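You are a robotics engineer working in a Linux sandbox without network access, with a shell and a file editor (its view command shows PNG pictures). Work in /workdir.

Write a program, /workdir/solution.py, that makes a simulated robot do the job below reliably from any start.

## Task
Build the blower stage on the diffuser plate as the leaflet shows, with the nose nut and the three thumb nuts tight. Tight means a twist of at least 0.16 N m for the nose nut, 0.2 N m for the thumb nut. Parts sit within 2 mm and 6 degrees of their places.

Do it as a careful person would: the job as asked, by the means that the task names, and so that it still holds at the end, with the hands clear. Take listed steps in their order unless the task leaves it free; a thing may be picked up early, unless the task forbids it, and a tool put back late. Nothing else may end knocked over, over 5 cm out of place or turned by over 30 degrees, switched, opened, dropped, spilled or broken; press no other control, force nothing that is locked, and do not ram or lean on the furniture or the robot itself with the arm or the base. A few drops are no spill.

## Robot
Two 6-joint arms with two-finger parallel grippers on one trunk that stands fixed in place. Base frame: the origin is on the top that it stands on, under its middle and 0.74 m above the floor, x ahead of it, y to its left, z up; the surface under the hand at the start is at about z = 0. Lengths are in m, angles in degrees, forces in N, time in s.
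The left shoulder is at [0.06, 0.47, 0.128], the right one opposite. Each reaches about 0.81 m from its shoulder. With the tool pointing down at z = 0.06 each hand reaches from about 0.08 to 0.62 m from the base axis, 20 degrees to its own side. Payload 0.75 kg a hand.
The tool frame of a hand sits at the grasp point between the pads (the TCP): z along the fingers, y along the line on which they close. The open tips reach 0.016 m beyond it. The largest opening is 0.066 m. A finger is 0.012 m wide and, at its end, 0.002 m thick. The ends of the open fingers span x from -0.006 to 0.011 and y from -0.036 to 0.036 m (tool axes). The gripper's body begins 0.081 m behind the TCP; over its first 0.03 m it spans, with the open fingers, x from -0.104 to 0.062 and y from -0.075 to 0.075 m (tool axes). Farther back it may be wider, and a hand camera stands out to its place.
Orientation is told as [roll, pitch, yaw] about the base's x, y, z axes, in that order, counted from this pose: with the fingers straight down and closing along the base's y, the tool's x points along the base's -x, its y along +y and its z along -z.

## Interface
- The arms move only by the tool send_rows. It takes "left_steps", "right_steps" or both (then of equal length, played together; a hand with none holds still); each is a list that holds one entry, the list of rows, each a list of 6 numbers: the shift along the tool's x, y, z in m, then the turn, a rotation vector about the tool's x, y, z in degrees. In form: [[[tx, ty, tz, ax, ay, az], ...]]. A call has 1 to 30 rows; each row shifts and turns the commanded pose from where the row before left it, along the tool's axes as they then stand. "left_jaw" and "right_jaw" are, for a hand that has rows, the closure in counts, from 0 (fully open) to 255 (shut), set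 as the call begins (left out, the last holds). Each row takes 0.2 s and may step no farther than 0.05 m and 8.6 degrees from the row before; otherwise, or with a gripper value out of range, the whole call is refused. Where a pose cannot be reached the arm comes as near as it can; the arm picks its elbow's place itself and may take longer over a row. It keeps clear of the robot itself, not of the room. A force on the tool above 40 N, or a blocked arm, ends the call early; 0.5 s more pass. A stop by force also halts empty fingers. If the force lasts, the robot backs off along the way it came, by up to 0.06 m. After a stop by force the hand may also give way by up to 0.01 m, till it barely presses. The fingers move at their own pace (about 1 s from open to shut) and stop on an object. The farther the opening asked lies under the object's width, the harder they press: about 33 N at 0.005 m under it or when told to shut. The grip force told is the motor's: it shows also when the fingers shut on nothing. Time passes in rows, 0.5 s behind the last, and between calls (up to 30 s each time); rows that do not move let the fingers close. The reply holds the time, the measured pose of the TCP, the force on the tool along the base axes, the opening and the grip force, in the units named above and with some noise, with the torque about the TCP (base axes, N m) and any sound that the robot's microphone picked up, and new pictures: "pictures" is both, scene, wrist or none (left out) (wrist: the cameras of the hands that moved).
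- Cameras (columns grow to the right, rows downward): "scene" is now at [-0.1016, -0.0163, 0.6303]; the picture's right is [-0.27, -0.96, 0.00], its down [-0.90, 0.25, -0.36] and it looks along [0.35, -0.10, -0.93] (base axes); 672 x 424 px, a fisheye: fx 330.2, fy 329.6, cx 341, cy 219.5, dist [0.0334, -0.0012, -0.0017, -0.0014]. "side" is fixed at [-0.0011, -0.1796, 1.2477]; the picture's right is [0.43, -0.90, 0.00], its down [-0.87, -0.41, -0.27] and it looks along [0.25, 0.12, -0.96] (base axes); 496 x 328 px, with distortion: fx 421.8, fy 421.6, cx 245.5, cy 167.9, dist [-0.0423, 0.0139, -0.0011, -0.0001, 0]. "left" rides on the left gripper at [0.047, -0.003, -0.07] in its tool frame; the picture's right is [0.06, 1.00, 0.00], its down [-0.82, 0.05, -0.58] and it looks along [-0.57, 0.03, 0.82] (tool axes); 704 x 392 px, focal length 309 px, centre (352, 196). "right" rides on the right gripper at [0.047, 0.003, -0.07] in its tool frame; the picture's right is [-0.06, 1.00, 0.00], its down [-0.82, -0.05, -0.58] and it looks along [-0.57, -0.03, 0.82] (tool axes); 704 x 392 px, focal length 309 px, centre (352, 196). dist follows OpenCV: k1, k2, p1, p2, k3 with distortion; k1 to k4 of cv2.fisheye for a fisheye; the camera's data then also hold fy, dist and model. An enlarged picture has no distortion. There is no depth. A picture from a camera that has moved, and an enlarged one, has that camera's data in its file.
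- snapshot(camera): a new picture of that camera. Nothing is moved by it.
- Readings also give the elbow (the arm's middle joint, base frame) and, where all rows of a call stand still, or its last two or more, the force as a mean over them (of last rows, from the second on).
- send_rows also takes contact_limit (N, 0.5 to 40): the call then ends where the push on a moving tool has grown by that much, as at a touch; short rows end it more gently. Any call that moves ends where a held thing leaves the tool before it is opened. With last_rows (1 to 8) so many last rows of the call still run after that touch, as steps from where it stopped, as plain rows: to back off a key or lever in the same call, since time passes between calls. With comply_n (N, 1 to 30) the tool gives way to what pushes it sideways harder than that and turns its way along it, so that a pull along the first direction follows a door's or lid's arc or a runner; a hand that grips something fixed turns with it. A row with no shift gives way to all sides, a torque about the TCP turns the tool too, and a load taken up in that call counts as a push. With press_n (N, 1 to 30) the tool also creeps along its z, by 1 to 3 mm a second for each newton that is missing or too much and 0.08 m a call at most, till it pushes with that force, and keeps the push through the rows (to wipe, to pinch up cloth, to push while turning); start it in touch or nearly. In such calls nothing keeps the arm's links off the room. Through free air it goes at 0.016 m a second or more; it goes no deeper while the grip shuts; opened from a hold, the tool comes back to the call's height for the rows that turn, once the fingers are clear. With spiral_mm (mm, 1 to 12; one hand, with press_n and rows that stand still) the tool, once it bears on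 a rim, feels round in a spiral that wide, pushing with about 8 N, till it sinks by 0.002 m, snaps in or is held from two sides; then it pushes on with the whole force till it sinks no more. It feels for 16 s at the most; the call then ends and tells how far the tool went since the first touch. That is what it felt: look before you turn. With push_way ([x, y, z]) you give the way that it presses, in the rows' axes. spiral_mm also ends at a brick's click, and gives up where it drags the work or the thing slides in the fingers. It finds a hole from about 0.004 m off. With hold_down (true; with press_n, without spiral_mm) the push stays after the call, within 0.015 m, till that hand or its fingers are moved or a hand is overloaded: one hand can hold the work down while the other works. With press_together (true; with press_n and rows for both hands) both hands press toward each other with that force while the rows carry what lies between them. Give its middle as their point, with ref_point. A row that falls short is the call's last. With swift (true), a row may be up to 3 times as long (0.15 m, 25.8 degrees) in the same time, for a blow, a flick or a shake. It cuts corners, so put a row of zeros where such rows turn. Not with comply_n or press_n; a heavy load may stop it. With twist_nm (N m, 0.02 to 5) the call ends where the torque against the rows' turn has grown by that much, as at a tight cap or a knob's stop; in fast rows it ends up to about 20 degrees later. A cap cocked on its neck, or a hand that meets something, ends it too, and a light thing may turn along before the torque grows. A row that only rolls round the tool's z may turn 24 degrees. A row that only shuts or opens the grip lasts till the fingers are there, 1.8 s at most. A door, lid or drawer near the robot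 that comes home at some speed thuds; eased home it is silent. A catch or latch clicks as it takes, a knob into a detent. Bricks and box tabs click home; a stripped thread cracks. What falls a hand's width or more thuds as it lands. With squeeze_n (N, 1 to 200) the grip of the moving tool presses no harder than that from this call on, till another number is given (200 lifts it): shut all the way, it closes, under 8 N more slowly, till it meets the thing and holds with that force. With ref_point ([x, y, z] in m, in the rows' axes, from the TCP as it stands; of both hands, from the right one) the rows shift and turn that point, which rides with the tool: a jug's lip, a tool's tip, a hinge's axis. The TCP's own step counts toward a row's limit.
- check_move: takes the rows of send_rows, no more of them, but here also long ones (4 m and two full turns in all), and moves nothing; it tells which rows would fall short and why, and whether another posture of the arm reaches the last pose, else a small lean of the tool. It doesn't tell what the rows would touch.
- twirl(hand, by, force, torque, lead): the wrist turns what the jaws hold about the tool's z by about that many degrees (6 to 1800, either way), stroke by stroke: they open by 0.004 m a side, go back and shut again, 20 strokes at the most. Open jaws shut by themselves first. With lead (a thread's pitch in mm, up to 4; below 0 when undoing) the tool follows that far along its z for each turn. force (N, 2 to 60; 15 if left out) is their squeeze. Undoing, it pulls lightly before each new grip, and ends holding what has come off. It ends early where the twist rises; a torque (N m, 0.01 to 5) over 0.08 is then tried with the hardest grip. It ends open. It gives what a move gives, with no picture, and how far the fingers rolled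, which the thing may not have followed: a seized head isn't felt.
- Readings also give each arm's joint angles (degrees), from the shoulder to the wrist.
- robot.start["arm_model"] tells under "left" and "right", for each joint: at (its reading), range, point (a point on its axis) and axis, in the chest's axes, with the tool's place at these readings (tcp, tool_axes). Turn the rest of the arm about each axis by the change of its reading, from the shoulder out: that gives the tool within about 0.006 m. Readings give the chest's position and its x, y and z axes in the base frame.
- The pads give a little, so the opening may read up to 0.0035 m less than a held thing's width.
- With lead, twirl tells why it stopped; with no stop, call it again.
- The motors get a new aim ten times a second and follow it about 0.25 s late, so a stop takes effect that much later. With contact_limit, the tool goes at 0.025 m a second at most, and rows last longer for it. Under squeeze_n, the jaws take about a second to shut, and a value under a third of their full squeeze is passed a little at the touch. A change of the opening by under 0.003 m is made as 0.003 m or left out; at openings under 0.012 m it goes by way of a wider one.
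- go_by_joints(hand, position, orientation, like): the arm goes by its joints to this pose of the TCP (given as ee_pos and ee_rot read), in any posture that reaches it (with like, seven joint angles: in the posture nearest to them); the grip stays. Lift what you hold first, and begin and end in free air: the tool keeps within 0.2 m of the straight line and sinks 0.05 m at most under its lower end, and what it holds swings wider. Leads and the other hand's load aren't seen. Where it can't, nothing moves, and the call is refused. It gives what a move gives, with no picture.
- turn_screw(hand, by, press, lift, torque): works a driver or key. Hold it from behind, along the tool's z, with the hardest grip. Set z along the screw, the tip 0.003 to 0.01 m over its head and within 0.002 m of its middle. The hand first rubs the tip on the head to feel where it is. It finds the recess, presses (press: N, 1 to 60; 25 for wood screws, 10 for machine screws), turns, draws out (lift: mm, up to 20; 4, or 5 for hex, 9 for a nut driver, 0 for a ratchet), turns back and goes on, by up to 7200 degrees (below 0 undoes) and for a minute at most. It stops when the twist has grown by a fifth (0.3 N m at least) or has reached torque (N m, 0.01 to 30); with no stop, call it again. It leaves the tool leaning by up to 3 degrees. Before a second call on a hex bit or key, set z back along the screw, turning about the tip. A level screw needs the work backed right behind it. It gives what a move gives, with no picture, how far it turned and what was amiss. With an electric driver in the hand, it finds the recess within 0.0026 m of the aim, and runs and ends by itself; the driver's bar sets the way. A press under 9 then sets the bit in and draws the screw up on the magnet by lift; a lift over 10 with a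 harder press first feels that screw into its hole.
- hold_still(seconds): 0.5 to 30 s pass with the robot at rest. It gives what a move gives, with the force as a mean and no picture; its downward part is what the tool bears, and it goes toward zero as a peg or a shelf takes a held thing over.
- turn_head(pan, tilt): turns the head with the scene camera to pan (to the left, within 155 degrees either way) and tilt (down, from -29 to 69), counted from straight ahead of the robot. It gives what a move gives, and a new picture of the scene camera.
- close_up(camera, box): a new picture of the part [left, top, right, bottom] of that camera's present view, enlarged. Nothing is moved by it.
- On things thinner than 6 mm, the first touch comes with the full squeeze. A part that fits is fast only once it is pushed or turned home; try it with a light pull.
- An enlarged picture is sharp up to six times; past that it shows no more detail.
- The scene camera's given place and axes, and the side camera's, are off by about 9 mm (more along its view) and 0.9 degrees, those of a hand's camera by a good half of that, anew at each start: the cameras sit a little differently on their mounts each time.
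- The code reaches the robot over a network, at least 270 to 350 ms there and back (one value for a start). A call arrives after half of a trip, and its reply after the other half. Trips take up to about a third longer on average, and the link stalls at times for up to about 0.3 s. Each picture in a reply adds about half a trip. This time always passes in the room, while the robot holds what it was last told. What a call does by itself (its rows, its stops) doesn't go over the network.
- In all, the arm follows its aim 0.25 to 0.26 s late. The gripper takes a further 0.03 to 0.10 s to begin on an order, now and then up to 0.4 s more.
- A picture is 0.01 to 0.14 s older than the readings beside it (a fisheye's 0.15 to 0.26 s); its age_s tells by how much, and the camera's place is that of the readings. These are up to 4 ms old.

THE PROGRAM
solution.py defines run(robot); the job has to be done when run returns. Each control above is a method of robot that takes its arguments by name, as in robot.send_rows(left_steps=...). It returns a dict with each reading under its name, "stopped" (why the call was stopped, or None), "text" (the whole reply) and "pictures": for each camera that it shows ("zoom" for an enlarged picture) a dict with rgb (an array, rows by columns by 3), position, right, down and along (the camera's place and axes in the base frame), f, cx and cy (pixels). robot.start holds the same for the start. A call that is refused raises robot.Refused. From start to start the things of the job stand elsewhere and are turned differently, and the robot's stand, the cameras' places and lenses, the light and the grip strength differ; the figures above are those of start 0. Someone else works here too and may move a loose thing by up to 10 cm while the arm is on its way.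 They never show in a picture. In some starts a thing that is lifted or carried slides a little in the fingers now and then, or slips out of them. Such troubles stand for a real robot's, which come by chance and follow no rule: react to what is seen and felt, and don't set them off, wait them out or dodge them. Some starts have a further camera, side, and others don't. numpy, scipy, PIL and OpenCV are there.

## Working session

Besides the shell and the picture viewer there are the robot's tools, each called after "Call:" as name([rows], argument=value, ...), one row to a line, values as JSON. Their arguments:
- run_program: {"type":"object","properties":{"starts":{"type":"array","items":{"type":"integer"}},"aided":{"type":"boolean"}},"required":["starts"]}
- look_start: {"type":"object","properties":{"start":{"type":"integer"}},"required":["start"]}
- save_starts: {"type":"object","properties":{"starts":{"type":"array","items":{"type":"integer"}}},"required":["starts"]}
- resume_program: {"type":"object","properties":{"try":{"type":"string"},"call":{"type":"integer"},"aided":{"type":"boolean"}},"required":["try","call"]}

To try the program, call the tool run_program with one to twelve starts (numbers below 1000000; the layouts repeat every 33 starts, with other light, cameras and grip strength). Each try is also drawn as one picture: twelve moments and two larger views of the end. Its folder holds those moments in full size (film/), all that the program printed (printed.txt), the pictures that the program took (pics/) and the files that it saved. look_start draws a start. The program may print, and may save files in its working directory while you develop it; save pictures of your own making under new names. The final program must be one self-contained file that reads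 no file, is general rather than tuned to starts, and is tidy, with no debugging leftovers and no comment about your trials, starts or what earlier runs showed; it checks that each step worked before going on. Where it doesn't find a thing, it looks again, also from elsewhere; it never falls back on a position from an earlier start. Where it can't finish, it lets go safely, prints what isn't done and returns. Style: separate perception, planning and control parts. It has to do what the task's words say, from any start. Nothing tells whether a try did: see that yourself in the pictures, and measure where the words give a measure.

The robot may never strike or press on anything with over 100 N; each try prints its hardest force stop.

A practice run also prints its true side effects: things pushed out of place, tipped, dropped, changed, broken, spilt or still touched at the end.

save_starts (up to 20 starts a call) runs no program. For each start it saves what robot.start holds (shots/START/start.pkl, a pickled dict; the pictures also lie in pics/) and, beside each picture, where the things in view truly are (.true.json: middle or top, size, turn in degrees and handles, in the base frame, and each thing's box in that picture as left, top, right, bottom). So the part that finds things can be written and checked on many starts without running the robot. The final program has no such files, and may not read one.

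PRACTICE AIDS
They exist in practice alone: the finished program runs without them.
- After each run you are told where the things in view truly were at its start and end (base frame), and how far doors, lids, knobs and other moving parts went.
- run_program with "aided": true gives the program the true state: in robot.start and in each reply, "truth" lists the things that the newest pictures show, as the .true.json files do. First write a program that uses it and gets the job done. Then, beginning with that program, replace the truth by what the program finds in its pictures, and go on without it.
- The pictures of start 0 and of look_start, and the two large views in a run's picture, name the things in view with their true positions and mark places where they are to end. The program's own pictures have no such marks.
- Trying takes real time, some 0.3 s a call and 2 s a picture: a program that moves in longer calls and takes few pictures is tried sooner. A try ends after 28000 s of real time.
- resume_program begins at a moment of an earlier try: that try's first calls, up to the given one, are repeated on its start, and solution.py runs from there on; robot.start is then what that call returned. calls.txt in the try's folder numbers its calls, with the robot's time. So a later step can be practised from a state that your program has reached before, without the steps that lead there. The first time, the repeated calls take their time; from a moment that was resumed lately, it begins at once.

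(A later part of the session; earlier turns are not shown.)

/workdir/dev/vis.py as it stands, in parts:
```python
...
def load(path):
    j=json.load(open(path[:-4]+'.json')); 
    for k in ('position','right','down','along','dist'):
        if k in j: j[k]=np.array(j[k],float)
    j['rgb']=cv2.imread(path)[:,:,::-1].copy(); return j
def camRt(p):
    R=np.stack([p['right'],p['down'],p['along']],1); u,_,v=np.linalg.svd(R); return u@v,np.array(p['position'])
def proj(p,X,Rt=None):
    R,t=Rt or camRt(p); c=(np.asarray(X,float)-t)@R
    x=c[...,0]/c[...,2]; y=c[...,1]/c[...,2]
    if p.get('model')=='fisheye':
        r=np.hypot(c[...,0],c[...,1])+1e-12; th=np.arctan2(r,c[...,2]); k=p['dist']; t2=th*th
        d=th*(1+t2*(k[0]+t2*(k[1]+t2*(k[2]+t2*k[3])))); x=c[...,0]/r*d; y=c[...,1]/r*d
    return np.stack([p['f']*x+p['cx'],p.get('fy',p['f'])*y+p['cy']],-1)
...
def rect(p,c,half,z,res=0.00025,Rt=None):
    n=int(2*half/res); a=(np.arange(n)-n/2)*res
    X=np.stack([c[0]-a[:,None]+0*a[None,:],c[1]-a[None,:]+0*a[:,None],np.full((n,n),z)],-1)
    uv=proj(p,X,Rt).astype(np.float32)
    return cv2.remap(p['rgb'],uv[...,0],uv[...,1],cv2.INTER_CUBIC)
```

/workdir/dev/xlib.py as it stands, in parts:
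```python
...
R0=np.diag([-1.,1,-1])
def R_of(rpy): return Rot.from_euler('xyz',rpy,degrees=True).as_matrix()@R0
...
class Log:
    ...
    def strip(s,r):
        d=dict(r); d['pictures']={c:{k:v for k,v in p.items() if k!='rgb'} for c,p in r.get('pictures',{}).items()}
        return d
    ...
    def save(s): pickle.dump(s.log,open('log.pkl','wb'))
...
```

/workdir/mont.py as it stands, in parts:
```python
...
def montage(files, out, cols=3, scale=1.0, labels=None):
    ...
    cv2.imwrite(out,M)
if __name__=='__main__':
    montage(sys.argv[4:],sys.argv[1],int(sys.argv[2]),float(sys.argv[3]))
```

View /workdir/v/a.png

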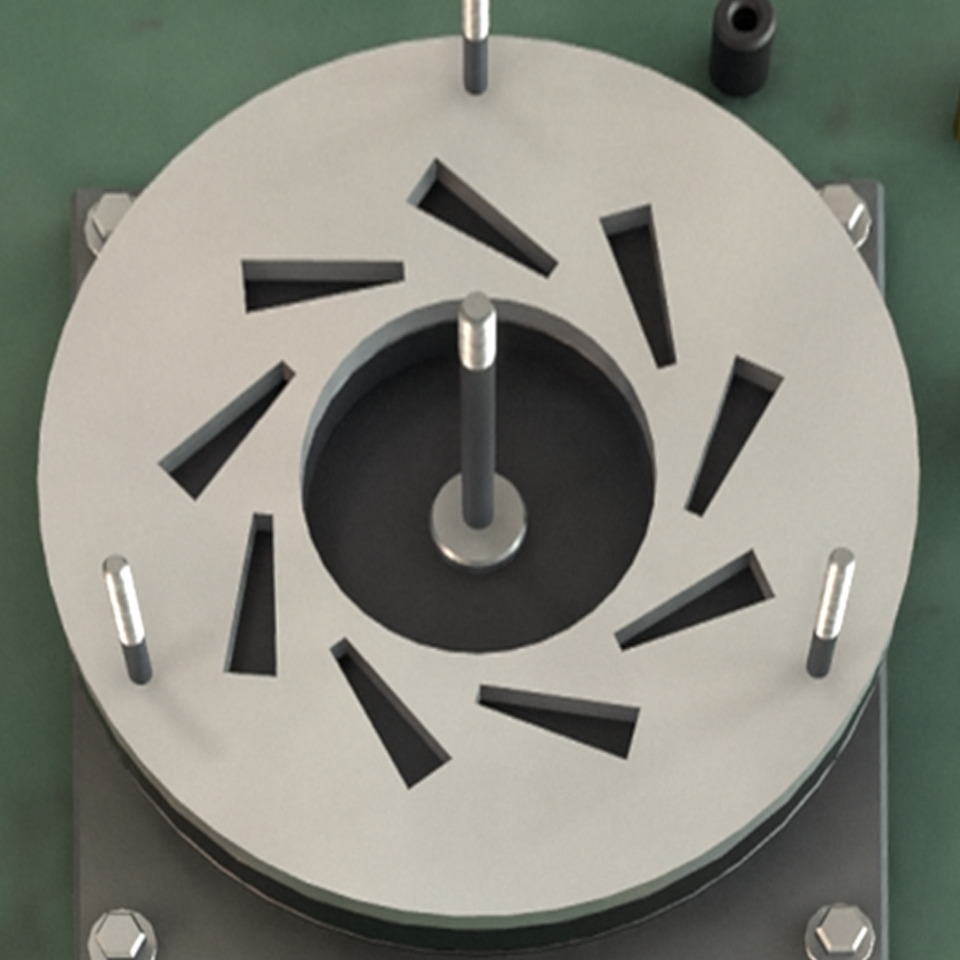

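```bash
cd /workdir; cat > dev/platefit0.py <<'EOF'
import sys; sys.path.insert(0,'/workdir/dev')
from vis import *
from scipy.optimize import least_squares
from scipy.ndimage import gaussian_filter1d
def rz(a): c,s=np.cos(a),np.sin(a); return np.array([[c,-s,0],[s,c,0],[0,0,1.]])
G0=dict(rc=63.0,ac=-1.8,dirn=55.5,L=39.8,w1=13.6,w0=5.0,rb=44.,ro=110.)
def pockets(g):
    out=[]
    for k in range(9):
        a=np.radians(g['ac']+40*k); d=np.radians(g['dirn']+40*k)
        c=g['rc']*np.array([np.cos(a),np.sin(a)]); u=np.array([np.cos(d),np.sin(d)]); v=np.array([-u[1],u[0]])
        out.append([c+u*g['L']/2-v*g['w1']/2,c+u*g['L']/2+v*g['w1']/2,c-u*g['L']/2+v*g['w0']/2,c-u*g['L']/2-v*g['w0']/2])
    return np.array(out)
def model(g):
    P=[];N=[]
    for q in pockets(g):
        for i,n in enumerate((5,14,2,14)):
            a,b=q[i],q[(i+1)%4]; l=np.linalg.norm(b-a); t=(b-a)/l
            for s in np.linspace(1.5,l-1.5,n): P.append(a+t*s); N.append([t[1],-t[0]])
    for a in np.arange(0,360,4.):
        u=np.array([np.cos(np.radians(a)),np.sin(np.radians(a))]); P.append(u*g['rb']); N.append(u)
    for a in np.arange(0,360,3.):
        u=np.array([np.cos(np.radians(a)),np.sin(np.radians(a))]); P.append(u*g['ro']); N.append(-u)
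    P=np.c_[np.array(P),np.zeros(len(P))]/1000; N=np.c_[np.array(N),np.zeros(len(N))]
    return P,N   # N points to the bright top face
def edges(p,gray,Rt,P,N,reach):
    uv=proj(p,P,Rt); T=np.cross(N,[0,0,1]); t=proj(p,P+T*1e-4,Rt)-uv; n=np.c_[-t[:,1],t[:,0]]; n/=np.linalg.norm(n,axis=1)[:,None]
    n*=np.sign(((proj(p,P+N*1e-4,Rt)-uv)*n).sum(1))[:,None]
    s=np.arange(-reach-3,reach+3.01,0.5); S=(uv[:,None]+n[:,None]*s[None,:,None]).astype(np.float32)
    I=cv2.remap(gray,S[...,0],S[...,1],cv2.INTER_CUBIC)
    D=gaussian_filter1d(I,1.5,axis=1,order=1)*2
    pk=(D[:,1:-1]>=D[:,:-2])&(D[:,1:-1]>D[:,2:])&(D[:,1:-1]>np.maximum(5,0.4*D.max(1))[:,None])&(abs(s[1:-1])<=reach)
    j=pk.shape[1]-np.argmax(pk[:,::-1],1); ok=pk.any(1); i=np.arange(len(j))
    a,b,c=D[i,j-1],D[i,j],D[i,j+1]; off=s[j]+0.5*0.5*(a-c)/(a-2*b+c-1e-9)
    H,W=gray.shape; ok&=(S[:,:,0].min(1)>1)&(S[:,:,1].min(1)>1)&(S[:,:,0].max(1)<W-2)&(S[:,:,1].max(1)<H-2)
    ok&=I[i,np.minimum(j+6,I.shape[1]-1)]>120
    return uv+n*off[:,None],n,ok
def upd(Rt,x): 
    R,t=Rt; dR=Rot.from_rotvec(x[:3]).as_matrix(); return dR@R,dR@t+x[3:]
def coarse(p,Rt,g):
    # search x,y,yaw on a rectified picture
    best=None; res=0.001
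    im=rect(dict(p,rgb=np.maximum(p['rgb'],1)),[0,0],0.16,0,res,Rt).astype(np.float32); valid=im.max(2)>0.5
    gr=im.mean(2); f=np.where(valid,np.clip((gr-110)/50,-1,1),0).astype(np.float32)
    f=np.where(valid,f-cv2.blur(f*valid,(25,25))/np.maximum(cv2.blur(valid.astype(np.float32),(25,25)),0.1),0).astype(np.float32)
    for a in np.radians(np.arange(-10,10.1,2)):
        T=np.ones((200,200),np.float32)
        for q in pockets(g):
            q=q@rz(a)[:2,:2].T; cv2.fillPoly(T,[np.round(np.c_[100-q[:,1],100-q[:,0]]*16).astype(np.int32)],-1,shift=4)
        cv2.circle(T,(100,100),44,-1,-1); T-=cv2.blur(T,(25,25))
        r=cv2.matchTemplate(f,T,cv2.TM_CCORR); _,m,_,l=cv2.minMaxLoc(r)
        if best is None or m>best[0]: best=(m,a,-(l[1]-60)*res,-(l[0]-60)*res)
    m,a,dx,dy=best; R,t=Rt
    return rz(-a)@R,rz(-a)@(t-np.array([dx,dy,0]))
def fit(p,Rt,g,reaches=(16,12,8,5,3,2,2)):
    gray=p['rgb'].astype(np.float32).mean(2); P,N=model(g)
    for reach in reaches:
        e,n,ok=edges(p,gray,Rt,P,N,reach)
        f=lambda x:((proj(p,P[ok],upd(Rt,x))-e[ok])*n[ok]).sum(1)
        r=least_squares(f,np.zeros(6),loss='cauchy',f_scale=max(0.3,reach/6),x_scale=[.01]*3+[.001]*3)
        Rt=upd(Rt,r.x)
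    return Rt,(e,n,ok),np.median(abs(r.fun)),ok.sum()
def draw(p,Rt,P):
    im=p['rgb'][:,:,::-1].copy()
    for u in proj(p,P,Rt):
        if abs(u).max()<2000: cv2.circle(im,(int(u[0]*16),int(u[1]*16)),16,(0,0,255),-1,cv2.LINE_AA,4)
    return im
if __name__=='__main__':
    sys.path.insert(0,'/workdir'); from mont import montage
    files=sorted(glob.glob('/workdir/runs/005_start0/pics/*zoom.png'))+['/workdir/runs/004_start0/pics/010_zoom.png']
    c=np.array([0.3285,-0.002,0.04]); ims=[]; V=[]
    for f in files:
        p=load(f); R,t=camRt(p); Rt0=(R,t-c); Rt=coarse(p,Rt0,G0); Rt,E,med,n=fit(p,Rt,G0)
        print(f[-12:],med,n,Rot.from_matrix(Rt[0]@R.T).as_rotvec(degrees=True),(Rt[1]-Rt0[1])*1000)
        ims.append(draw(p,Rt,model(G0)[0])); V.append([p,Rt,E])
    montage(ims[:9],'/workdir/v/a.png',3,0.9)
    keys=['rc','dirn','L','w1','w0','rb']; g=dict(G0)
    for it in range(3):
        def F(x):
            gg=dict(g); gg.update(zip(keys,x)); P,N=model(gg); out=[]
            for i,(p,Rt,(e,n,ok)) in enumerate(V):
                out.append(((proj(p,P[ok],upd(Rt,x[len(keys)+6*i:][:6]))-e[ok])*n[ok]).sum(1))
            return np.concatenate(out)
        r=least_squares(F,np.r_[[g[k] for k in keys],np.zeros(6*len(V))],loss='cauchy',f_scale=0.3,x_scale='jac')
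        g.update(zip(keys,r.x)); print({k:round(float(v),2) for k,v in g.items()},np.median(abs(r.fun)))
        for v in V: v[1],v[2],_,_=fit(v[0],v[1],g,(3,2,2))
EOF
python3 dev/platefit0.py
```

```text
088_zoom.png 0.4449854674425513 150 [-0.3169 -3.656   3.5312] [ 9.4266  2.4384 -9.6505]
091_zoom.png 0.39283988144804 398 [ 0.7276 -4.528   3.7367] [ 5.3478  1.3085 -8.9984]
095_zoom.png 0.3120968502118582 180 [ 0.4857 -4.2653  4.3981] [13.6585 -1.2148 -9.4836]
098_zoom.png 0.4425948705692987 182 [ 1.9733 -4.0284  3.9891] [20.3767 -3.3686 -7.9599]
102_zoom.png 0.4763590364341514 221 [ 1.2869 -3.5009  3.8992] [24.3952  4.1434 -4.7633]
105_zoom.png 0.5041227744586495 169 [ 0.5456 -3.4599  3.5616] [20.5483 12.3341 -3.9611]
109_zoom.png 0.2788384337850882 173 [ 1.2625 -4.54    4.403 ] [15.0763 -2.5774 -9.4978]
112_zoom.png 0.38641536919193376 304 [ 0.3348 -3.9886  3.7037] [ 4.1419  7.6677 -7.9642]
116_zoom.png 0.3948774901741036 244 [ 0.8642 -4.155   3.7775] [ 5.0578 11.8944 -5.4901]
010_zoom.png 0.21991498546126736 520 [ 0.3662 -0.1142 -0.1612] [-1.8019 -3.2481 -1.6978]
{'rc': 62.64, 'ac': -1.8, 'dirn': 55.56, 'L': 40.18, 'w1': 13.34, 'w0': 4.82, 'rb': 44.38, 'ro': 110.0} 0.10752487893916735
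{'rc': 62.63, 'ac': -1.8, 'dirn': 55.55, 'L': 40.19, 'w1': 13.34, 'w0': 4.83, 'rb': 44.39, 'ro': 110.0} 0.10531162001869646
{'rc': 62.63, 'ac': -1.8, 'dirn': 55.55, 'L': 40.19, 'w1': 13.33, 'w0': 4.83, 'rb': 44.39, 'ro': 110.0} 0.10391527483301098
```

View /workdir/v/a.png

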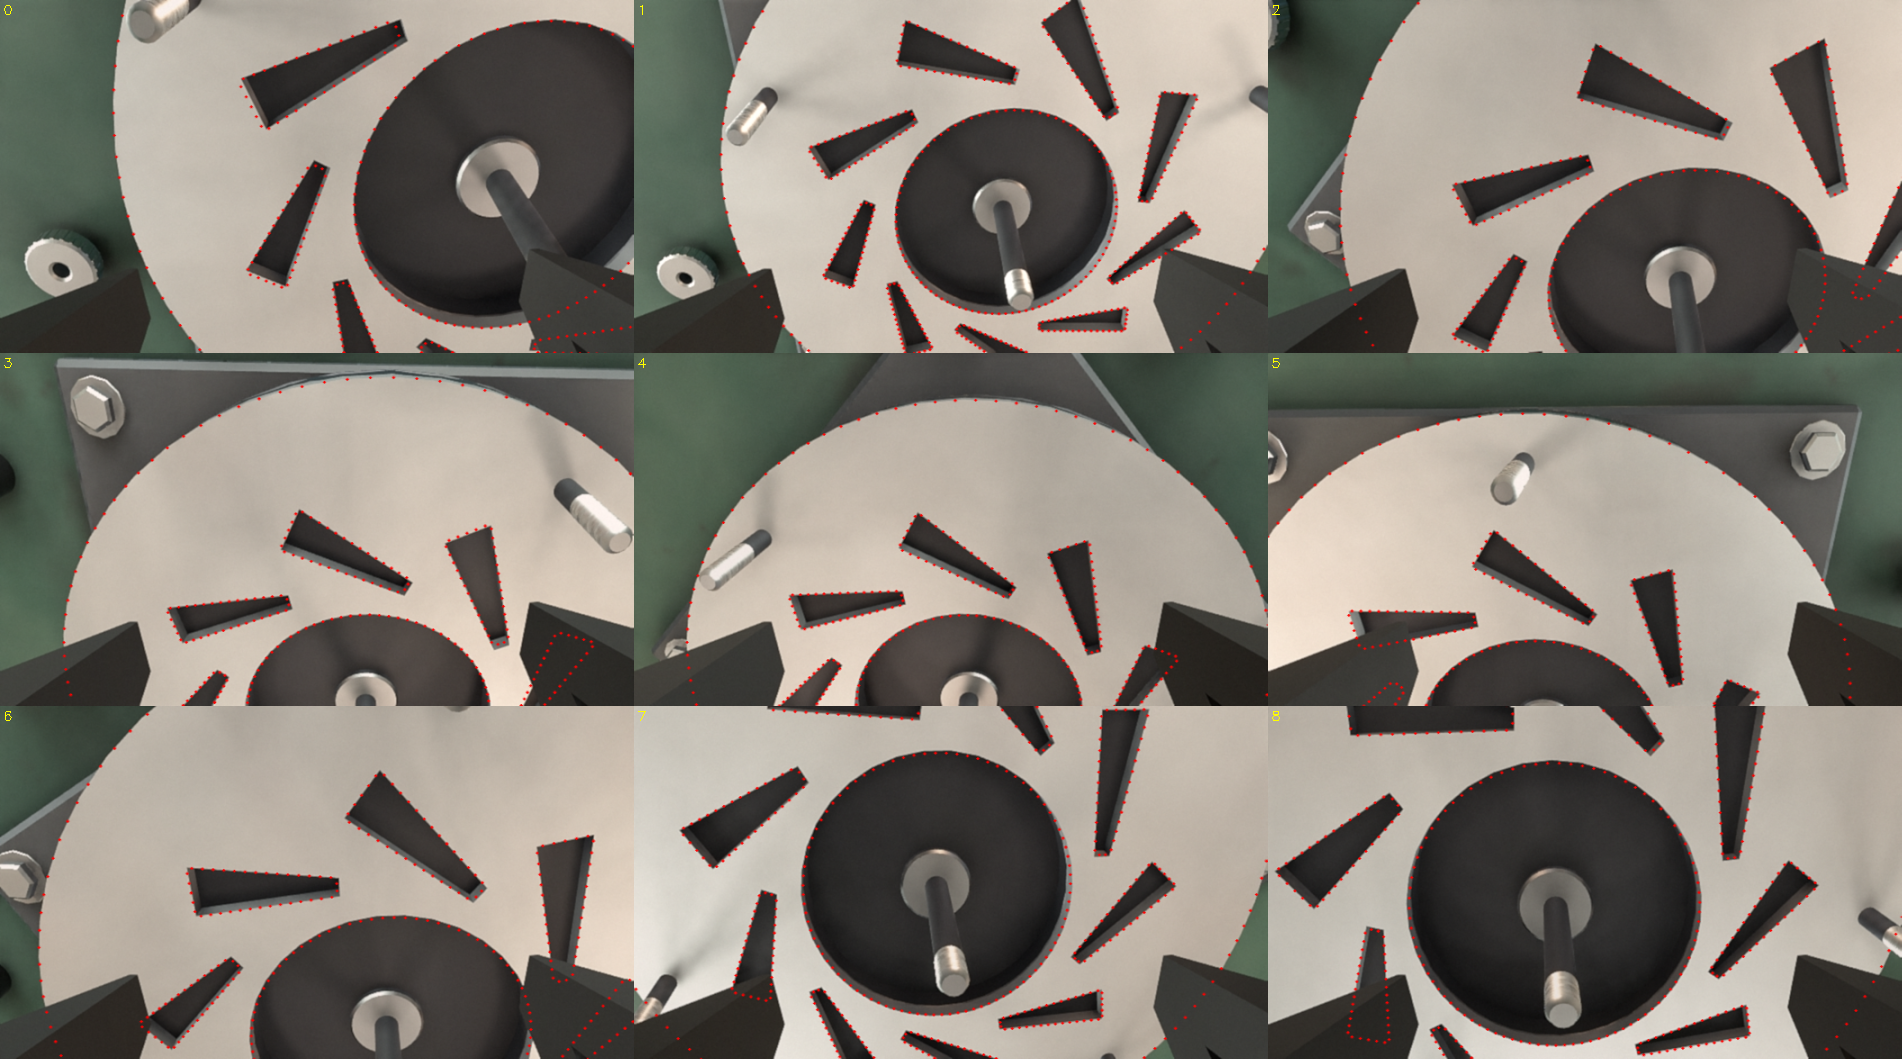

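```bash
cd /workdir; cat >> dev/xlib.py <<'EOF'
def Rz(a): c,s=np.cos(a),np.sin(a); return np.array([[c,-s,0],[s,c,0],[0,0,1.]])
def Ry(a): c,s=np.cos(a),np.sin(a); return np.array([[c,0,s],[0,1,0],[-s,0,c]])
SH={'left':np.array([0.06,0.47,0.128]),'right':np.array([0.06,-0.47,0.128])}
SG={'left':np.array([-1,1,1,-1,1,-1.]),'right':np.ones(6)}
LT=0.2
def fk(h,q):
    R=Rz(q[0])@Ry(q[1]); p=SH[h]+R@[0.06,0,0.3]; R=R@Ry(q[2]); p=p+R@[0,0,0.3]
    R=R@Rz(q[3])@Ry(q[4])@Rz(q[5]); return p+R[:,2]*LT,R
def ik(h,p,R):
    w=np.array(p)-R[:,2]*LT-SH[h]; q1=np.arctan2(w[1],w[0]); r=np.hypot(w[0],w[1]); d=np.hypot(r,w[2])
    a=np.hypot(.06,.3); b=.3; o=np.arctan2(.06,.3); c=(d*d-a*a-b*b)/(2*a*b)
    if abs(c)>1: return None
    e=np.arccos(c); q2=np.arctan2(r,w[2])-np.arctan2(b*np.sin(e),a+b*np.cos(e))-o; q3=e+o
    M=(Rz(q1)@Ry(q2+q3)).T@R
    return np.array([q1,q2,q3,np.arctan2(M[1,2],M[0,2]),np.arccos(M[2,2]),np.arctan2(M[2,1],-M[2,0])])
def qread(h,r): return np.radians(np.delete(r[h+'_joint angles'],2))*SG[h]
def qmeas(h,r): return ik(h,r[h+'_ee_pos'],R_of(r[h+'_ee_rot']))
class JArm:
    def __init__(s,L,h): s.L=L; s.h=h
    def sync(s,pos,rpy):
        s.L.go_by_joints(hand=s.h,position=[float(x) for x in pos],orientation=[float(x) for x in rpy]); s.p=np.array(pos,float); s.R=R_of(rpy)
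    @property
    def qc(s): return ik(s.h,s.p,s.R)
    @property
    def q(s): return qmeas(s.h,s.L.last)
    def path(s,poses,**k):
        rows=[]
        for p,R in poses:
            rows.append([float(x) for x in np.r_[s.R.T@(p-s.p),Rot.from_matrix(s.R.T@R).as_rotvec(degrees=True)]]); s.p,s.R=np.array(p,float),R
        r=s.L.send_rows(**{s.h+'_steps':[rows]},**k); s.L.log[-1][2]['qc']=s.qc; return r
    def jpath(s,qs,**k): return s.path([fk(s.h,q) for q in qs],**k)
    def jgo(s,q,still=2,**k):
        q0=s.qc; n=int(np.ceil(max(1,np.degrees(abs(q-q0)).sum()/7)))
        qs=[q0+(q-q0)*(i+1)/n for i in range(n)]+[q]*still
        for i in range(0,len(qs),30): r=s.jpath(qs[i:i+30],**k)
        return r
    def go(s,pos,rpy,**k): return s.jgo(ik(s.h,pos,R_of(rpy)),**k)
EOF
python3 - <<'EOF'
import sys; sys.path.insert(0,'/workdir/dev')
from xlib import *
log=pickle.load(open('/workdir/runs/005_start0/log.pkl','rb'))
for h in('left','right'):
    E=np.array([np.degrees(qmeas(h,r)-qread(h,r)) for n,k,r in log if h+'_ee_pos' in r])
    print(E.mean(0),E.std(0))
E=[];E2=[]
for s in range(33):
    r=pickle.load(open(f'/workdir/shots/{s}/start.pkl','rb'))
    for h in('left','right'):
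        m=r['arm_model'][h]; q=np.radians(np.delete(m['at'],2))*SG[h]; p,R=fk(h,q); E.append(p-np.array(m['tcp'])-[0,0,0.128])
        c=r['pictures'][h]; Rt=R_of(r[h+'_ee_rot']); 
        E2.append(np.r_[Rt.T@(c['position']-r[h+'_ee_pos'])*1000,Rt.T@c['right'],Rt.T@c['along']])
print(np.mean(E,0)*1000,np.std(E,0)*1000)
E2=np.array(E2); print(E2[0::2].mean(0),E2[0::2].std(0));print(E2[1::2].mean(0),E2[1::2].std(0))
print([ (n,list(r.keys())) for n,k,r in log if n in('close_up','snapshot')][:2])
EOF
cat > dev/e2.py <<'EOF'
def run(robot):
    L=Log(robot)
    try: main(L)
    finally: L.save()
def main(L):
    rng=np.random.default_rng(0)
    pics=[]
    def shot(h,tag):
        r=L.close_up(camera=h,box=[176,0,528,196]); p=dict(r['pictures']['zoom']); pics.append((h,tag,len(L.log)-1,L.strip(L.last),p))
    A={h:JArm(L,h) for h in('left','right')}
    A['left'].sync([0.2,0.5,0.25],[0,0,0])
    a=A['right']; a.sync([0.29,-0.03,0.17],[0,0,20])
    q0=a.qc
    for j in range(6):
        amp=np.radians([0.8,0.8,1.6,1.6,1.6,1.6][j])
        for f in (1,0.5,0,-0.5,-1,-0.5,0,0.5,1,0):
            q=q0.copy(); q[j]+=amp*f; a.jgo(q,still=1); shot('right',('hyst',j,f))
            print(j,f,np.degrees(a.q-q0).round(2),L.last['right_wrist_force'],L.last['right_ft_torque'])
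    for h in ('right','left'):
        a=A[h]; n=0
        while n<30:
            yaw=rng.uniform(-100,140)*(1 if h=='right' else -1); R=Rot.from_rotvec(rng.normal(0,18,3)*[1,1,0],degrees=True).as_matrix()@Rz(np.radians(yaw))@R0
            look=R@[-0.35,0,0.94]; cam=np.array([0.33,0,0.04])-look*rng.uniform(0.2,0.32); p=cam-R@[0.047,0,-0.07]
            q=ik(h,p,R)
            if q is None or p[2]<0.15 or p[0]>0.4 or abs(np.degrees(q[5]))>165 or np.degrees(q[4])>120 or np.degrees(q[4])<25 or np.degrees(q[2])<25 or R[2,2]>-0.8 or np.degrees(q[1])>65: continue
            a.jgo(q); shot(h,('pose',n)); n+=1
            print(h,np.degrees(q).round(1),np.degrees(a.q-q).round(2),L.last['stopped'])
        a.go([0.2,0.5*(1 if h=='left' else -1),0.25],[0,0,0])
    pickle.dump(pics,open('pics.pkl','wb'))
EOF
cat dev/xlib.py dev/e2.py > solution.py
```

```text
[-0.0142 -0.0863  0.0507  0.023  -0.0442 -0.0698] [0.0449 0.0401 0.0413 0.0363 0.031  0.0526]
[ 0.0114 -0.108   0.0853 -0.035   0.003   0.0622] [0.034  0.0483 0.0659 0.0364 0.0608 0.0429]
[ 0.2124 -0.0147 -0.3576] [0.0926 0.2941 0.1398]
[ 47.3923  -2.8671 -71.0453   0.0598   0.9982  -0.0001  -0.5738   0.0345   0.8183] [0.4194 0.4019 0.2037 0.0009 0.0001 0.0011 0.0007 0.001  0.0005]
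[ 47.225    2.8495 -69.4909  -0.0597   0.9982  -0.0002  -0.5739  -0.0342   0.8182] [0.4759 0.5028 0.1875 0.0009 0.0001 0.0012 0.0007 0.0012 0.0005]
[('close_up', ['stopped', 'text', '2.00 times; it has an f, cx and cy of its own', 'pictures']), ('snapshot', ['stopped', 'text', 'taken', 'pictures'])]
```

Call:
run_program(starts=[0])

```text
start 0: the program ran to its end; ended at 537 s after 268 calls; force stops 0; side effects: none; picture: runs/006_start0/film.png
truly, at the start (base frame, m): diffuser vane middle [0.275, 0.259, 0.011], turned 97.0 degrees; diffuser vane middle [0.163, -0.071, 0.011], turned 149.0 degrees; diffuser vane middle [0.205, 0.182, 0.011], turned 92.0 degrees; diffuser vane middle [0.257, 0.445, 0.011], turned -103.0 degrees; diffuser vane middle [0.059, 0.068, 0.011], turned -85.0 degrees; diffuser vane middle [0.218, 0.232, 0.011], turned -6.0 degrees; diffuser vane middle [0.209, 0.397, 0.011], turned 137.0 degrees; diffuser vane middle [0.436, -0.143, 0.011], turned -77.0 degrees; diffuser vane middle [0.086, 0.226, 0.011], turned -164.0 degrees; shaft collar middle [0.102, 0.343, 0.005], turned -175.0 degrees; labyrinth seal middle [0.381, 0.28, 0.006], turned 106.0 degrees; stage impeller middle [0.505, 0.375, 0.023], turned 130.0 degrees; inlet shroud middle [0.397, -0.417, 0.023], turned -137.0 degrees; spacer sleeve middle [0.158, -0.174, 0.008], turned 70.0 degrees; spacer sleeve middle [0.087, -0.3, 0.008], turned -27.0 degrees; spacer sleeve middle [0.45, -0.068, 0.008], turned -170.0 degrees
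truly, at the end (base frame, m): diffuser vane middle [0.275, 0.259, 0.011], turned 97.0 degrees; diffuser vane middle [0.163, -0.071, 0.011], turned 149.0 degrees; diffuser vane middle [0.205, 0.182, 0.011], turned 92.0 degrees; diffuser vane middle [0.257, 0.445, 0.011], turned -103.0 degrees; diffuser vane middle [0.059, 0.068, 0.011], turned -85.0 degrees; diffuser vane middle [0.218, 0.232, 0.011], turned -6.0 degrees; diffuser vane middle [0.209, 0.397, 0.011], turned 137.0 degrees; diffuser vane middle [0.436, -0.143, 0.011], turned -77.0 degrees; diffuser vane middle [0.086, 0.226, 0.011], turned -164.0 degrees; shaft collar middle [0.102, 0.343, 0.005], turned -175.0 degrees; labyrinth seal middle [0.381, 0.28, 0.006], turned 106.0 degrees; stage impeller middle [0.505, 0.375, 0.023], turned 130.0 degrees; inlet shroud middle [0.397, -0.417, 0.023], turned -137.0 degrees; spacer sleeve middle [0.158, -0.174, 0.008], turned 70.0 degrees; spacer sleeve middle [0.087, -0.3, 0.008], turned -27.0 degrees; spacer sleeve middle [0.45, -0.068, 0.008], turned -170.0 degrees
 64.5  28.1] [ 0.37  0.26 -0.17 -0.62  0.34  0.1 ] None
left [-67.2  27.1  66.5   8.3  78.9 -73.1] [ 0.21  0.21  0.65 -0.18 -0.01  0.38] None
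left [-52.6  20.8  74.  -17.7  74.  -71.9] [-0.2   2.63 -0.34  0.38  0.52 -0.21] None
left [-70.4  14.   85.7  18.4  68.2   0.4] [ 0.1   2.39  0.04 -0.06  0.24 -0.44] None
left [-63.1   3.1  96.    8.5  60.4  23.4] [-0.27  2.11  0.09  0.33  0.16 -0.47] None
left [-47.1  12.5  79.9 -19.6  79.4  -2.7] [-0.14 -0.02  1.06  0.31 -0.34  0.26] None
left [-70.2  24.6  62.3  12.5  90.3 -23.3] [ 0.15  0.05  1.12 -0.3  -0.41  0.17] None
left [-38.7  16.5  77.9 -23.5  76.3  95.6] [-0.12  2.52 -0.25  0.41  0.59 -0.13] None
left [-51.9   4.2 104.5 -22.8  47.  -23.6] [ 0.13  2.11 -0.    0.05  0.37  0.01] None
left [-78.6  31.2  57.7  23.6  93.8 -49.3] [ 0.24 -0.04  1.23 -0.54 -0.46  0.38] None
left [-50.5  29.7  47.8  -6.3  98.7  70.8] [-0.02  1.77  1.33 -0.05 -0.47 -0.12] None
left [-66.9  23.9  61.1   4.6  89.2 -53.3] [ 0.17  2.07  0.86 -0.15 -0.44  0.21] None
left [-46.5  16.9  73.4 -16.4  83.7  27.5] [-0.33  2.41  0.06  0.54  0.24 -0.32] None
left [ -59.5   35.9   40.3   -5.6   95.4 -132.8] [ 0.3  -0.45  2.17 -0.38 -0.98  0.57] None
left [ -78.8    5.8  102.4   29.6   50.8 -102.7] [ 0.17  2.02  0.06 -0.39  0.32  0.18] None
left [-49.4  -1.6 102.  -14.7  58.8  26. ] [-0.12  1.9   0.47  0.22 -0.03 -0.01] None
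left [-59.6  34.5  51.8   2.8  91.7  60.2] [ 0.2   0.14  1.03 -0.25 -0.19 -0.04] None
left [-77.3  26.1  68.7  22.8  82.5 -65.6] [ 0.14  2.58  0.21 -0.34  0.1   0.32] None
left [ -41.9   35.6   37.9  -30.1   98.4 -140.3] [-0.1   0.08  1.15  0.43 -0.05  0.24] None
left [ -67.3   19.7   60.2    1.5   86.1 -105.3] [ 0.39  2.29  0.41 -0.56  0.1  -0.01] None
left [ -62.1    4.4   87.8   -3.7   59.8 -128.3] [-0.16  2.14  0.34  0.17 -0.04  0.24] None
left [ -83.3   11.7   83.9   25.8   70.  -119.6] [ 0.34  0.06  0.95 -0.59 -0.17 -0.09] None
left [-79.   14.9  72.6  16.7  80.2 -99.9] [-0.14  0.06  1.09 -0.06 -0.27 -0.26] None
left [-70.1  24.3  55.   15.7  99.2  18.2] [-0.05  0.18  0.91 -0.23 -0.2  -0.08] None
left [-56.1  28.2  48.9  -1.  100.9  38. ] [-0.05  0.28  0.66  0.08  0.07 -0.21] None
left [-52.8  26.   52.6  -3.9  97.5  52.9] [-0.1   2.51  0.21  0.15  0.03 -0.2 ] None
left [-49.9  -6.4 116.6 -21.1  40.6  26.4] [-0.07  1.76  0.06  0.38  0.46  0.34] None
left [-63.2  24.6  65.9   0.7  81.9 -55.5] [ 0.17  0.07  1.09 -0.   -0.29  0.1 ] None
left [-65.9  24.9  57.7   2.8  92.5 -51.6] [ 0.31  0.24  0.81 -0.15 -0.17 -0.13] None
```

```bash
cd /workdir; d=$(ls -d runs/* | tail -1); echo $d; ls -la $d; cut -c1-200 $d/printed.txt | head -95
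```

```text
runs/006_start0
total 99308
drwxr-xr-x 4 agent agent     4096 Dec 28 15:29 .
drwxr-xr-x 6 agent agent     4096 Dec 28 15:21 ..
-rw-r--r-- 1 agent agent     5548 Jan  1  1970 calls.txt
drwxr-xr-x 2 agent agent     4096 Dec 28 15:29 film
-rw-r--r-- 1 agent agent  1538095 Jan  1  1970 film.png
-rw-r--r-- 1 agent agent   469817 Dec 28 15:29 log.pkl
drwxr-xr-x 2 agent agent    12288 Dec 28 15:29 pics
-rw-r--r-- 1 agent agent 99626957 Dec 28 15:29 pics.pkl
-rw-r--r-- 1 agent agent     9988 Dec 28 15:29 printed.txt
-rw-r--r-- 1 agent agent     5550 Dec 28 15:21 solution.py
0 1 [ 0.68  2.37  0.33 -0.11 -0.02  0.15] [2.3, 3.5, -1.1] [0.09, -0.02, 0.01]
0 0.5 [ 0.65  2.41  0.19 -0.12  0.09  0.02] [2.6, 5.2, -1.4] [0.09, -0.06, 0.01]
0 0 [ 0.22  2.38  0.19 -0.12  0.12 -0.01] [4.9, 10.1, 1.3] [-0.07, 0.0, 0.0]
0 -0.5 [-0.2   2.31  0.19 -0.05  0.12 -0.03] [1.9, 4.6, 0.0] [0.03, -0.03, 0.01]
0 -1 [-0.63  2.3   0.16 -0.05  0.15 -0.06] [4.2, 8.1, 1.3] [-0.05, -0.01, 0.02]
0 -0.5 [-0.59  2.18  0.31 -0.11  0.05  0.09] [2.3, 3.7, -1.7] [0.04, -0.02, 0.02]
0 0 [-0.21  2.17  0.24 -0.11  0.14  0.06] [3.9, 4.0, -0.2] [-0.1, 0.0, 0.01]
0 0.5 [ 0.22  2.05  0.44 -0.04 -0.01 -0.01] [3.5, 4.5, -0.5] [-0.09, 0.02, 0.0]
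0 1 [ 0.7   2.04  0.38 -0.11 -0.01  0.07] [4.1, 6.6, 0.7] [-0.23, 0.09, -0.02]
0 0 [ 0.17  2.    0.4  -0.03 -0.06  0.04] [4.2, 7.8, 1.5] [-0.21, 0.08, -0.02]
1 1 [ 0.04  2.03  0.29  0.1   0.02 -0.08] [-1.7, -1.3, -1.4] [0.01, -0.06, 0.01]
1 0.5 [ 0.03  2.04  0.27  0.1   0.03 -0.09] [2.9, 4.8, 0.4] [-0.19, 0.15, -0.03]
1 0 [ 0.    2.04  0.21  0.16  0.31 -0.13] [-3.4, -6.7, -4.5] [0.24, -0.08, -0.03]
1 -0.5 [-0.03  1.97  0.07  0.17  0.37 -0.15] [-0.8, -1.9, -3.9] [0.19, -0.09, -0.02]
1 -1 [ 0.    1.93  0.03  0.1   0.39 -0.12] [1.8, 3.4, -2.3] [-0.01, -0.05, -0.01]
1 -0.5 [ 0.01  1.87  0.02  0.12  0.17 -0.11] [2.1, 3.4, -1.3] [0.14, -0.05, 0.02]
1 0 [ 0.01  1.87  0.02  0.12  0.17 -0.11] [3.2, 6.8, 2.6] [-0.15, 0.08, -0.01]
1 0.5 [ 0.    1.85  0.06  0.12  0.15 -0.12] [1.6, 3.6, 0.7] [0.03, 0.09, -0.04]
1 1 [-0.02  1.82  0.13  0.04  0.18 -0.14] [-3.7, -7.3, -3.8] [0.26, -0.08, 0.01]
1 0 [ 0.01  1.85  0.05 -0.03  0.29 -0.11] [1.4, 2.8, 0.2] [-0.03, 0.05, -0.02]
2 1 [-0.02  1.74  1.41 -0.01  0.11 -0.17] [4.3, 8.7, 2.3] [-0.06, -0.03, 0.01]
2 0.5 [-0.02  1.7   1.46 -0.01  0.09 -0.07] [1.4, 2.8, -0.4] [-0.2, 0.12, -0.01]
2 0 [-0.02  1.76  0.39 -0.04  0.19 -0.14] [-1.0, -2.3, -2.4] [0.02, -0.05, 0.0]
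2 -0.5 [-0.    1.73 -0.25 -0.01  0.15 -0.12] [-3.3, -6.1, -4.0] [-0.03, -0.06, -0.02]
2 -1 [-0.03  1.65 -0.98  0.03  0.1  -0.13] [-3.6, -6.8, -4.3] [0.01, -0.09, -0.02]
2 -0.5 [-0.04  1.71 -1.03  0.03  0.24 -0.15] [4.6, 7.1, 3.2] [-0.06, 0.13, 0.03]
2 0 [-0.01  1.67  0.08 -0.15  0.01 -0.13] [5.9, 9.6, 3.2] [-0.18, 0.16, 0.0]
2 0.5 [-0.02  1.69  0.53 -0.03 -0.03 -0.14] [3.2, 7.5, 2.9] [0.02, -0.09, -0.02]
2 1 [-0.01  1.63  1.26  0.    0.09 -0.15] [1.7, 3.7, 0.6] [0.17, -0.16, 0.0]
2 0 [-0.03  1.63  0.83  0.09  0.16 -0.16] [-2.6, -5.5, -3.5] [-0.19, 0.04, 0.0]
3 1 [-0.    1.57  0.32  1.39  0.23 -0.1 ] [-4.3, -8.9, -4.4] [0.2, -0.16, -0.03]
3 0.5 [-0.03  1.63  0.17  1.12  0.02 -0.12] [4.5, 7.5, 2.8] [-0.21, 0.17, -0.02]
3 0 [-0.01  1.61  0.18  0.05  0.05 -0.13] [1.1, 1.9, 0.0] [0.03, 0.08, -0.01]
3 -0.5 [-0.01  1.53  0.32 -0.44 -0.1  -0.13] [1.0, 0.6, -0.5] [0.1, 0.02, 0.0]
3 -1 [ 0.01  1.58  0.2  -1.5  -0.01 -0.11] [-0.3, -2.0, -1.0] [0.2, 0.0, 0.02]
3 -0.5 [-0.03  1.55  0.24 -0.72 -0.06 -0.15] [2.7, 6.1, 0.7] [-0.13, -0.02, -0.05]
3 0 [ 0.02  1.52  0.27 -0.37  0.03 -0.09] [-2.8, -3.9, -2.6] [0.15, -0.14, -0.01]
3 0.5 [-0.03  1.55  0.18  0.48  0.14 -0.14] [0.6, 1.4, 0.6] [-0.12, -0.03, -0.01]
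3 1 [-0.01  1.52  0.2   1.26  0.1  -0.1 ] [1.3, 1.7, 0.3] [-0.11, 0.0, 0.02]
3 0 [-0.01  1.51  0.16  0.27  0.11 -0.12] [1.0, 1.8, 1.5] [0.04, 0.03, -0.02]
4 1 [ 0.02  1.43  0.32 -0.08  1.44 -0.13] [-2.0, -2.6, -3.1] [0.22, -0.04, 0.04]
4 0.5 [ 0.02  1.49  0.19 -0.05  0.8  -0.1 ] [4.0, 8.0, 3.8] [-0.22, 0.13, -0.04]
4 0 [ 0.03  1.5   0.21 -0.09  0.28 -0.09] [-0.5, -1.3, -0.6] [-0.22, 0.09, 0.01]
4 -0.5 [ 0.04  1.52  0.12 -0.07 -0.23 -0.07] [-1.2, -4.5, -1.5] [-0.2, 0.07, 0.0]
4 -1 [ 0.01  1.4   0.3  -0.01 -1.56 -0.09] [0.2, 2.6, 1.1] [-0.17, 0.11, -0.02]
4 -0.5 [ 0.03  1.45  0.18  0.04 -0.99 -0.07] [1.4, 4.2, 0.4] [0.05, -0.05, 0.01]
4 0 [-0.01  1.4   0.23  0.06  0.07 -0.12] [-2.5, -3.4, -2.7] [0.16, -0.17, 0.02]
4 0.5 [ 0.01  1.41  0.22 -0.09  0.35 -0.11] [2.8, 3.5, 0.8] [0.26, -0.07, 0.0]
4 1 [ 0.01  1.47  0.11 -0.07  1.46 -0.13] [-1.0, -1.9, -1.2] [0.19, -0.13, -0.01]
4 0 [ 0.03  1.4   0.21 -0.02  0.3  -0.08] [0.5, -0.1, -0.1] [-0.21, 0.07, -0.01]
5 1 [ 0.02  1.44  0.18 -0.04  0.08  1.2 ] [2.3, 4.5, 3.2] [-0.18, 0.13, 0.0]
5 0.5 [ 0.02  1.44  0.18 -0.05  0.08  1.01] [-0.9, -2.5, -1.1] [0.16, -0.01, -0.02]
5 0 [ 0.04  1.39  0.23 -0.13  0.01  0.43] [-0.7, -2.6, -1.6] [0.13, -0.02, 0.0]
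5 -0.5 [ 0.01  1.41  0.18  0.12  0.05 -0.6 ] [-0.9, -2.4, -1.4] [0.06, -0.1, -0.02]
5 -1 [-0.    1.43  0.12  0.1   0.09 -1.31] [-1.3, -0.5, 0.1] [0.05, 0.06, -0.02]
5 -0.5 [-0.01  1.34  0.22  0.04 -0.   -1.02] [-0.9, -3.2, -1.1] [0.14, -0.01, -0.01]
5 0 [ 0.01  1.4   0.11 -0.01  0.12 -0.1 ] [0.6, 0.8, 0.3] [-0.01, 0.11, 0.01]
5 0.5 [ 0.03  1.33  0.23 -0.05 -0.    0.82] [-0.2, -0.1, 0.4] [0.01, 0.06, 0.02]
5 1 [ 0.02  1.34  0.21 -0.03  0.    1.41] [0.7, 0.2, -0.5] [0.01, 0.05, 0.02]
5 0 [ 0.02  1.35  0.19 -0.06  0.01  0.31] [0.7, 1.7, -0.2] [0.01, 0.08, -0.02]
right [ 61.5   8.4  83.7   1.4  60.5 154.3] [0.15 2.26 0.18 0.05 0.04 0.03] None
right [ 62.9  34.6  40.5  -4.5 106.9  -3.5] [-0.14  0.17  1.16  0.18 -0.41  0.39] None
right [36.7 24.6 73.5 36.4 86.3 -4.3] [ 0.16  2.5   0.09 -0.55 -0.02 -0.07] None
right [ 45.   31.5  51.6  21.8 100.4  -2.7] [-0.18  0.37  0.68 -0.12  0.03 -0.16] None
right [ 37.4  -3.3 102.4  23.9  59.6 -93.4] [ 0.22  1.82  0.22 -0.2   0.03  0.36] None
right [ 77.9  -0.9 102.4 -22.   59.4  56.6] [-0.14 -0.01  0.98  0.2  -0.18  0.02] None
right [67.2 10.7 77.3 -7.  81.5 20.1] [ 0.18  0.    1.11 -0.24 -0.26  0.39] None
right [66.4 14.5 87.5 -8.4 61.2 46.3] [ 0.2   0.13  0.18  0.21  0.08 -0.02] None
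right [47.8 24.6 67.3 24.8 82.4 63. ] [ 0.12  0.02  1.37 -0.37 -0.45 -0.53] None
right [45.5  4.3 86.9 20.2 77.6  0.5] [ 0.01  2.03  0.07 -0.16  0.25  0.04] None
right [ 63.1  34.   53.1  -3.2  84.8 152.8] [-0.19  0.02  1.6   0.09 -0.83 -0.32] None
right [62.3  6.7 84.6  4.7 69.1 73.8] [ 0.12  2.23  0.09 -0.13  0.14  0.23] None
right [ 73.7  19.9  73.2 -26.1  80.1 -49.7] [-0.16  0.23  0.97  0.22 -0.23  0.45] None
right [51.6  4.9 98.7 24.3 51.8 75.9] [ 0.2   2.1   0.03 -0.41  0.29 -0.4 ] None
right [57.   9.1 76.9  3.7 83.3 -3.4] [-0.25  0.08  1.    0.03 -0.16  0.51] None
right [ 88.2  30.2  65.4 -35.2  92.4  62.9] [-0.12  0.29  0.83  0.32 -0.18  0.05] None
right [ 69.7  22.4  61.8  -7.5  81.7 124.8] [ 0.17  2.62  0.77  0.02  0.4  -0.18] None
right [ 57.1  16.8  82.6   0.7  63.8 -74.1] [ 0.21  2.65 -0.41 -0.19  0.72  0.46] None
right [ 45.4   6.7  94.6  21.2  63.7 -35.8] [ 0.14  2.5  -0.5  -0.4   0.45 -0.18] None
right [ 45.8  11.4  73.   25.   75.5 128.2] [-0.09  0.39  0.56 -0.24  0.15 -0.29] None
right [ 41.7  24.6  58.4  21.3  98.3 -25.5] [ 0.13  0.47  0.46 -0.01  0.12  0.23] None
right [46.   6.2 87.1 24.4 74.6 27.7] [-0.07  2.13 -0.09 -0.37  0.32 -0.04] None
right [ 80.7   4.   90.1 -19.6  70.   82.1] [-0.18  2.18 -0.19  0.27  0.39 -0.22] None
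right [ 38.1  32.6  47.4  26.2 106.5 -26.5] [ 0.26  0.48  0.49 -0.51 -0.09  0.61] None
right [ 75.5   3.   89.7 -15.1  61.3 133.9] [-0.11  2.42 -0.35  0.16  0.5  -0.24] None
right [ 64.4  24.8  53.7   1.3  89.2 111.2] [ 0.17  0.4   0.77 -0.15 -0.31  0.5 ] None
right [49.9  7.2 88.3 22.1 68.3 50. ] [ 0.16  2.44 -0.32 -0.3   0.48  0.24] None
right [ 62.8  19.4  62.1   1.7  80.2 137. ] [-0.36  0.33  0.71  0.31 -0.12 -0.58] None
right [ 73.1  42.   30.8 -18.1 113.5  12.3] [-0.18  0.84 -0.09  0.2   0.2   0.39] None
right [ 45.8  43.9  37.1  27.8 105.3  49.4] [ 0.06  1.38 -1.21 -0.09  0.84  0.13] None
left [-49.6   7.6  79.7 -11.8  82.2  14.3] [ 0.16  0.23  0.7   0.15  0.46 -0.13] None
left [-65.6   7.5  90.6  12.9  64.5  28.1] [ 0.37  0.26 -0.17 -0.62  0.34  0.1 ] None
left [-67.2  27.1  66.5   8.3  78.9 -73.1] [ 0.21  0.21  0.65 -0.18 -0.01  0.38] None
left [-52.6  20.8  74.  -17.7  74.  -71.9] [-0.2   2.63 -0.34  0.38  0.52 -0.21] None
left [-70.4  14.   85.7  18.4  68.2   0.4] [ 0.1   2.39  0.04 -0.06  0.24 -0.44] None
```

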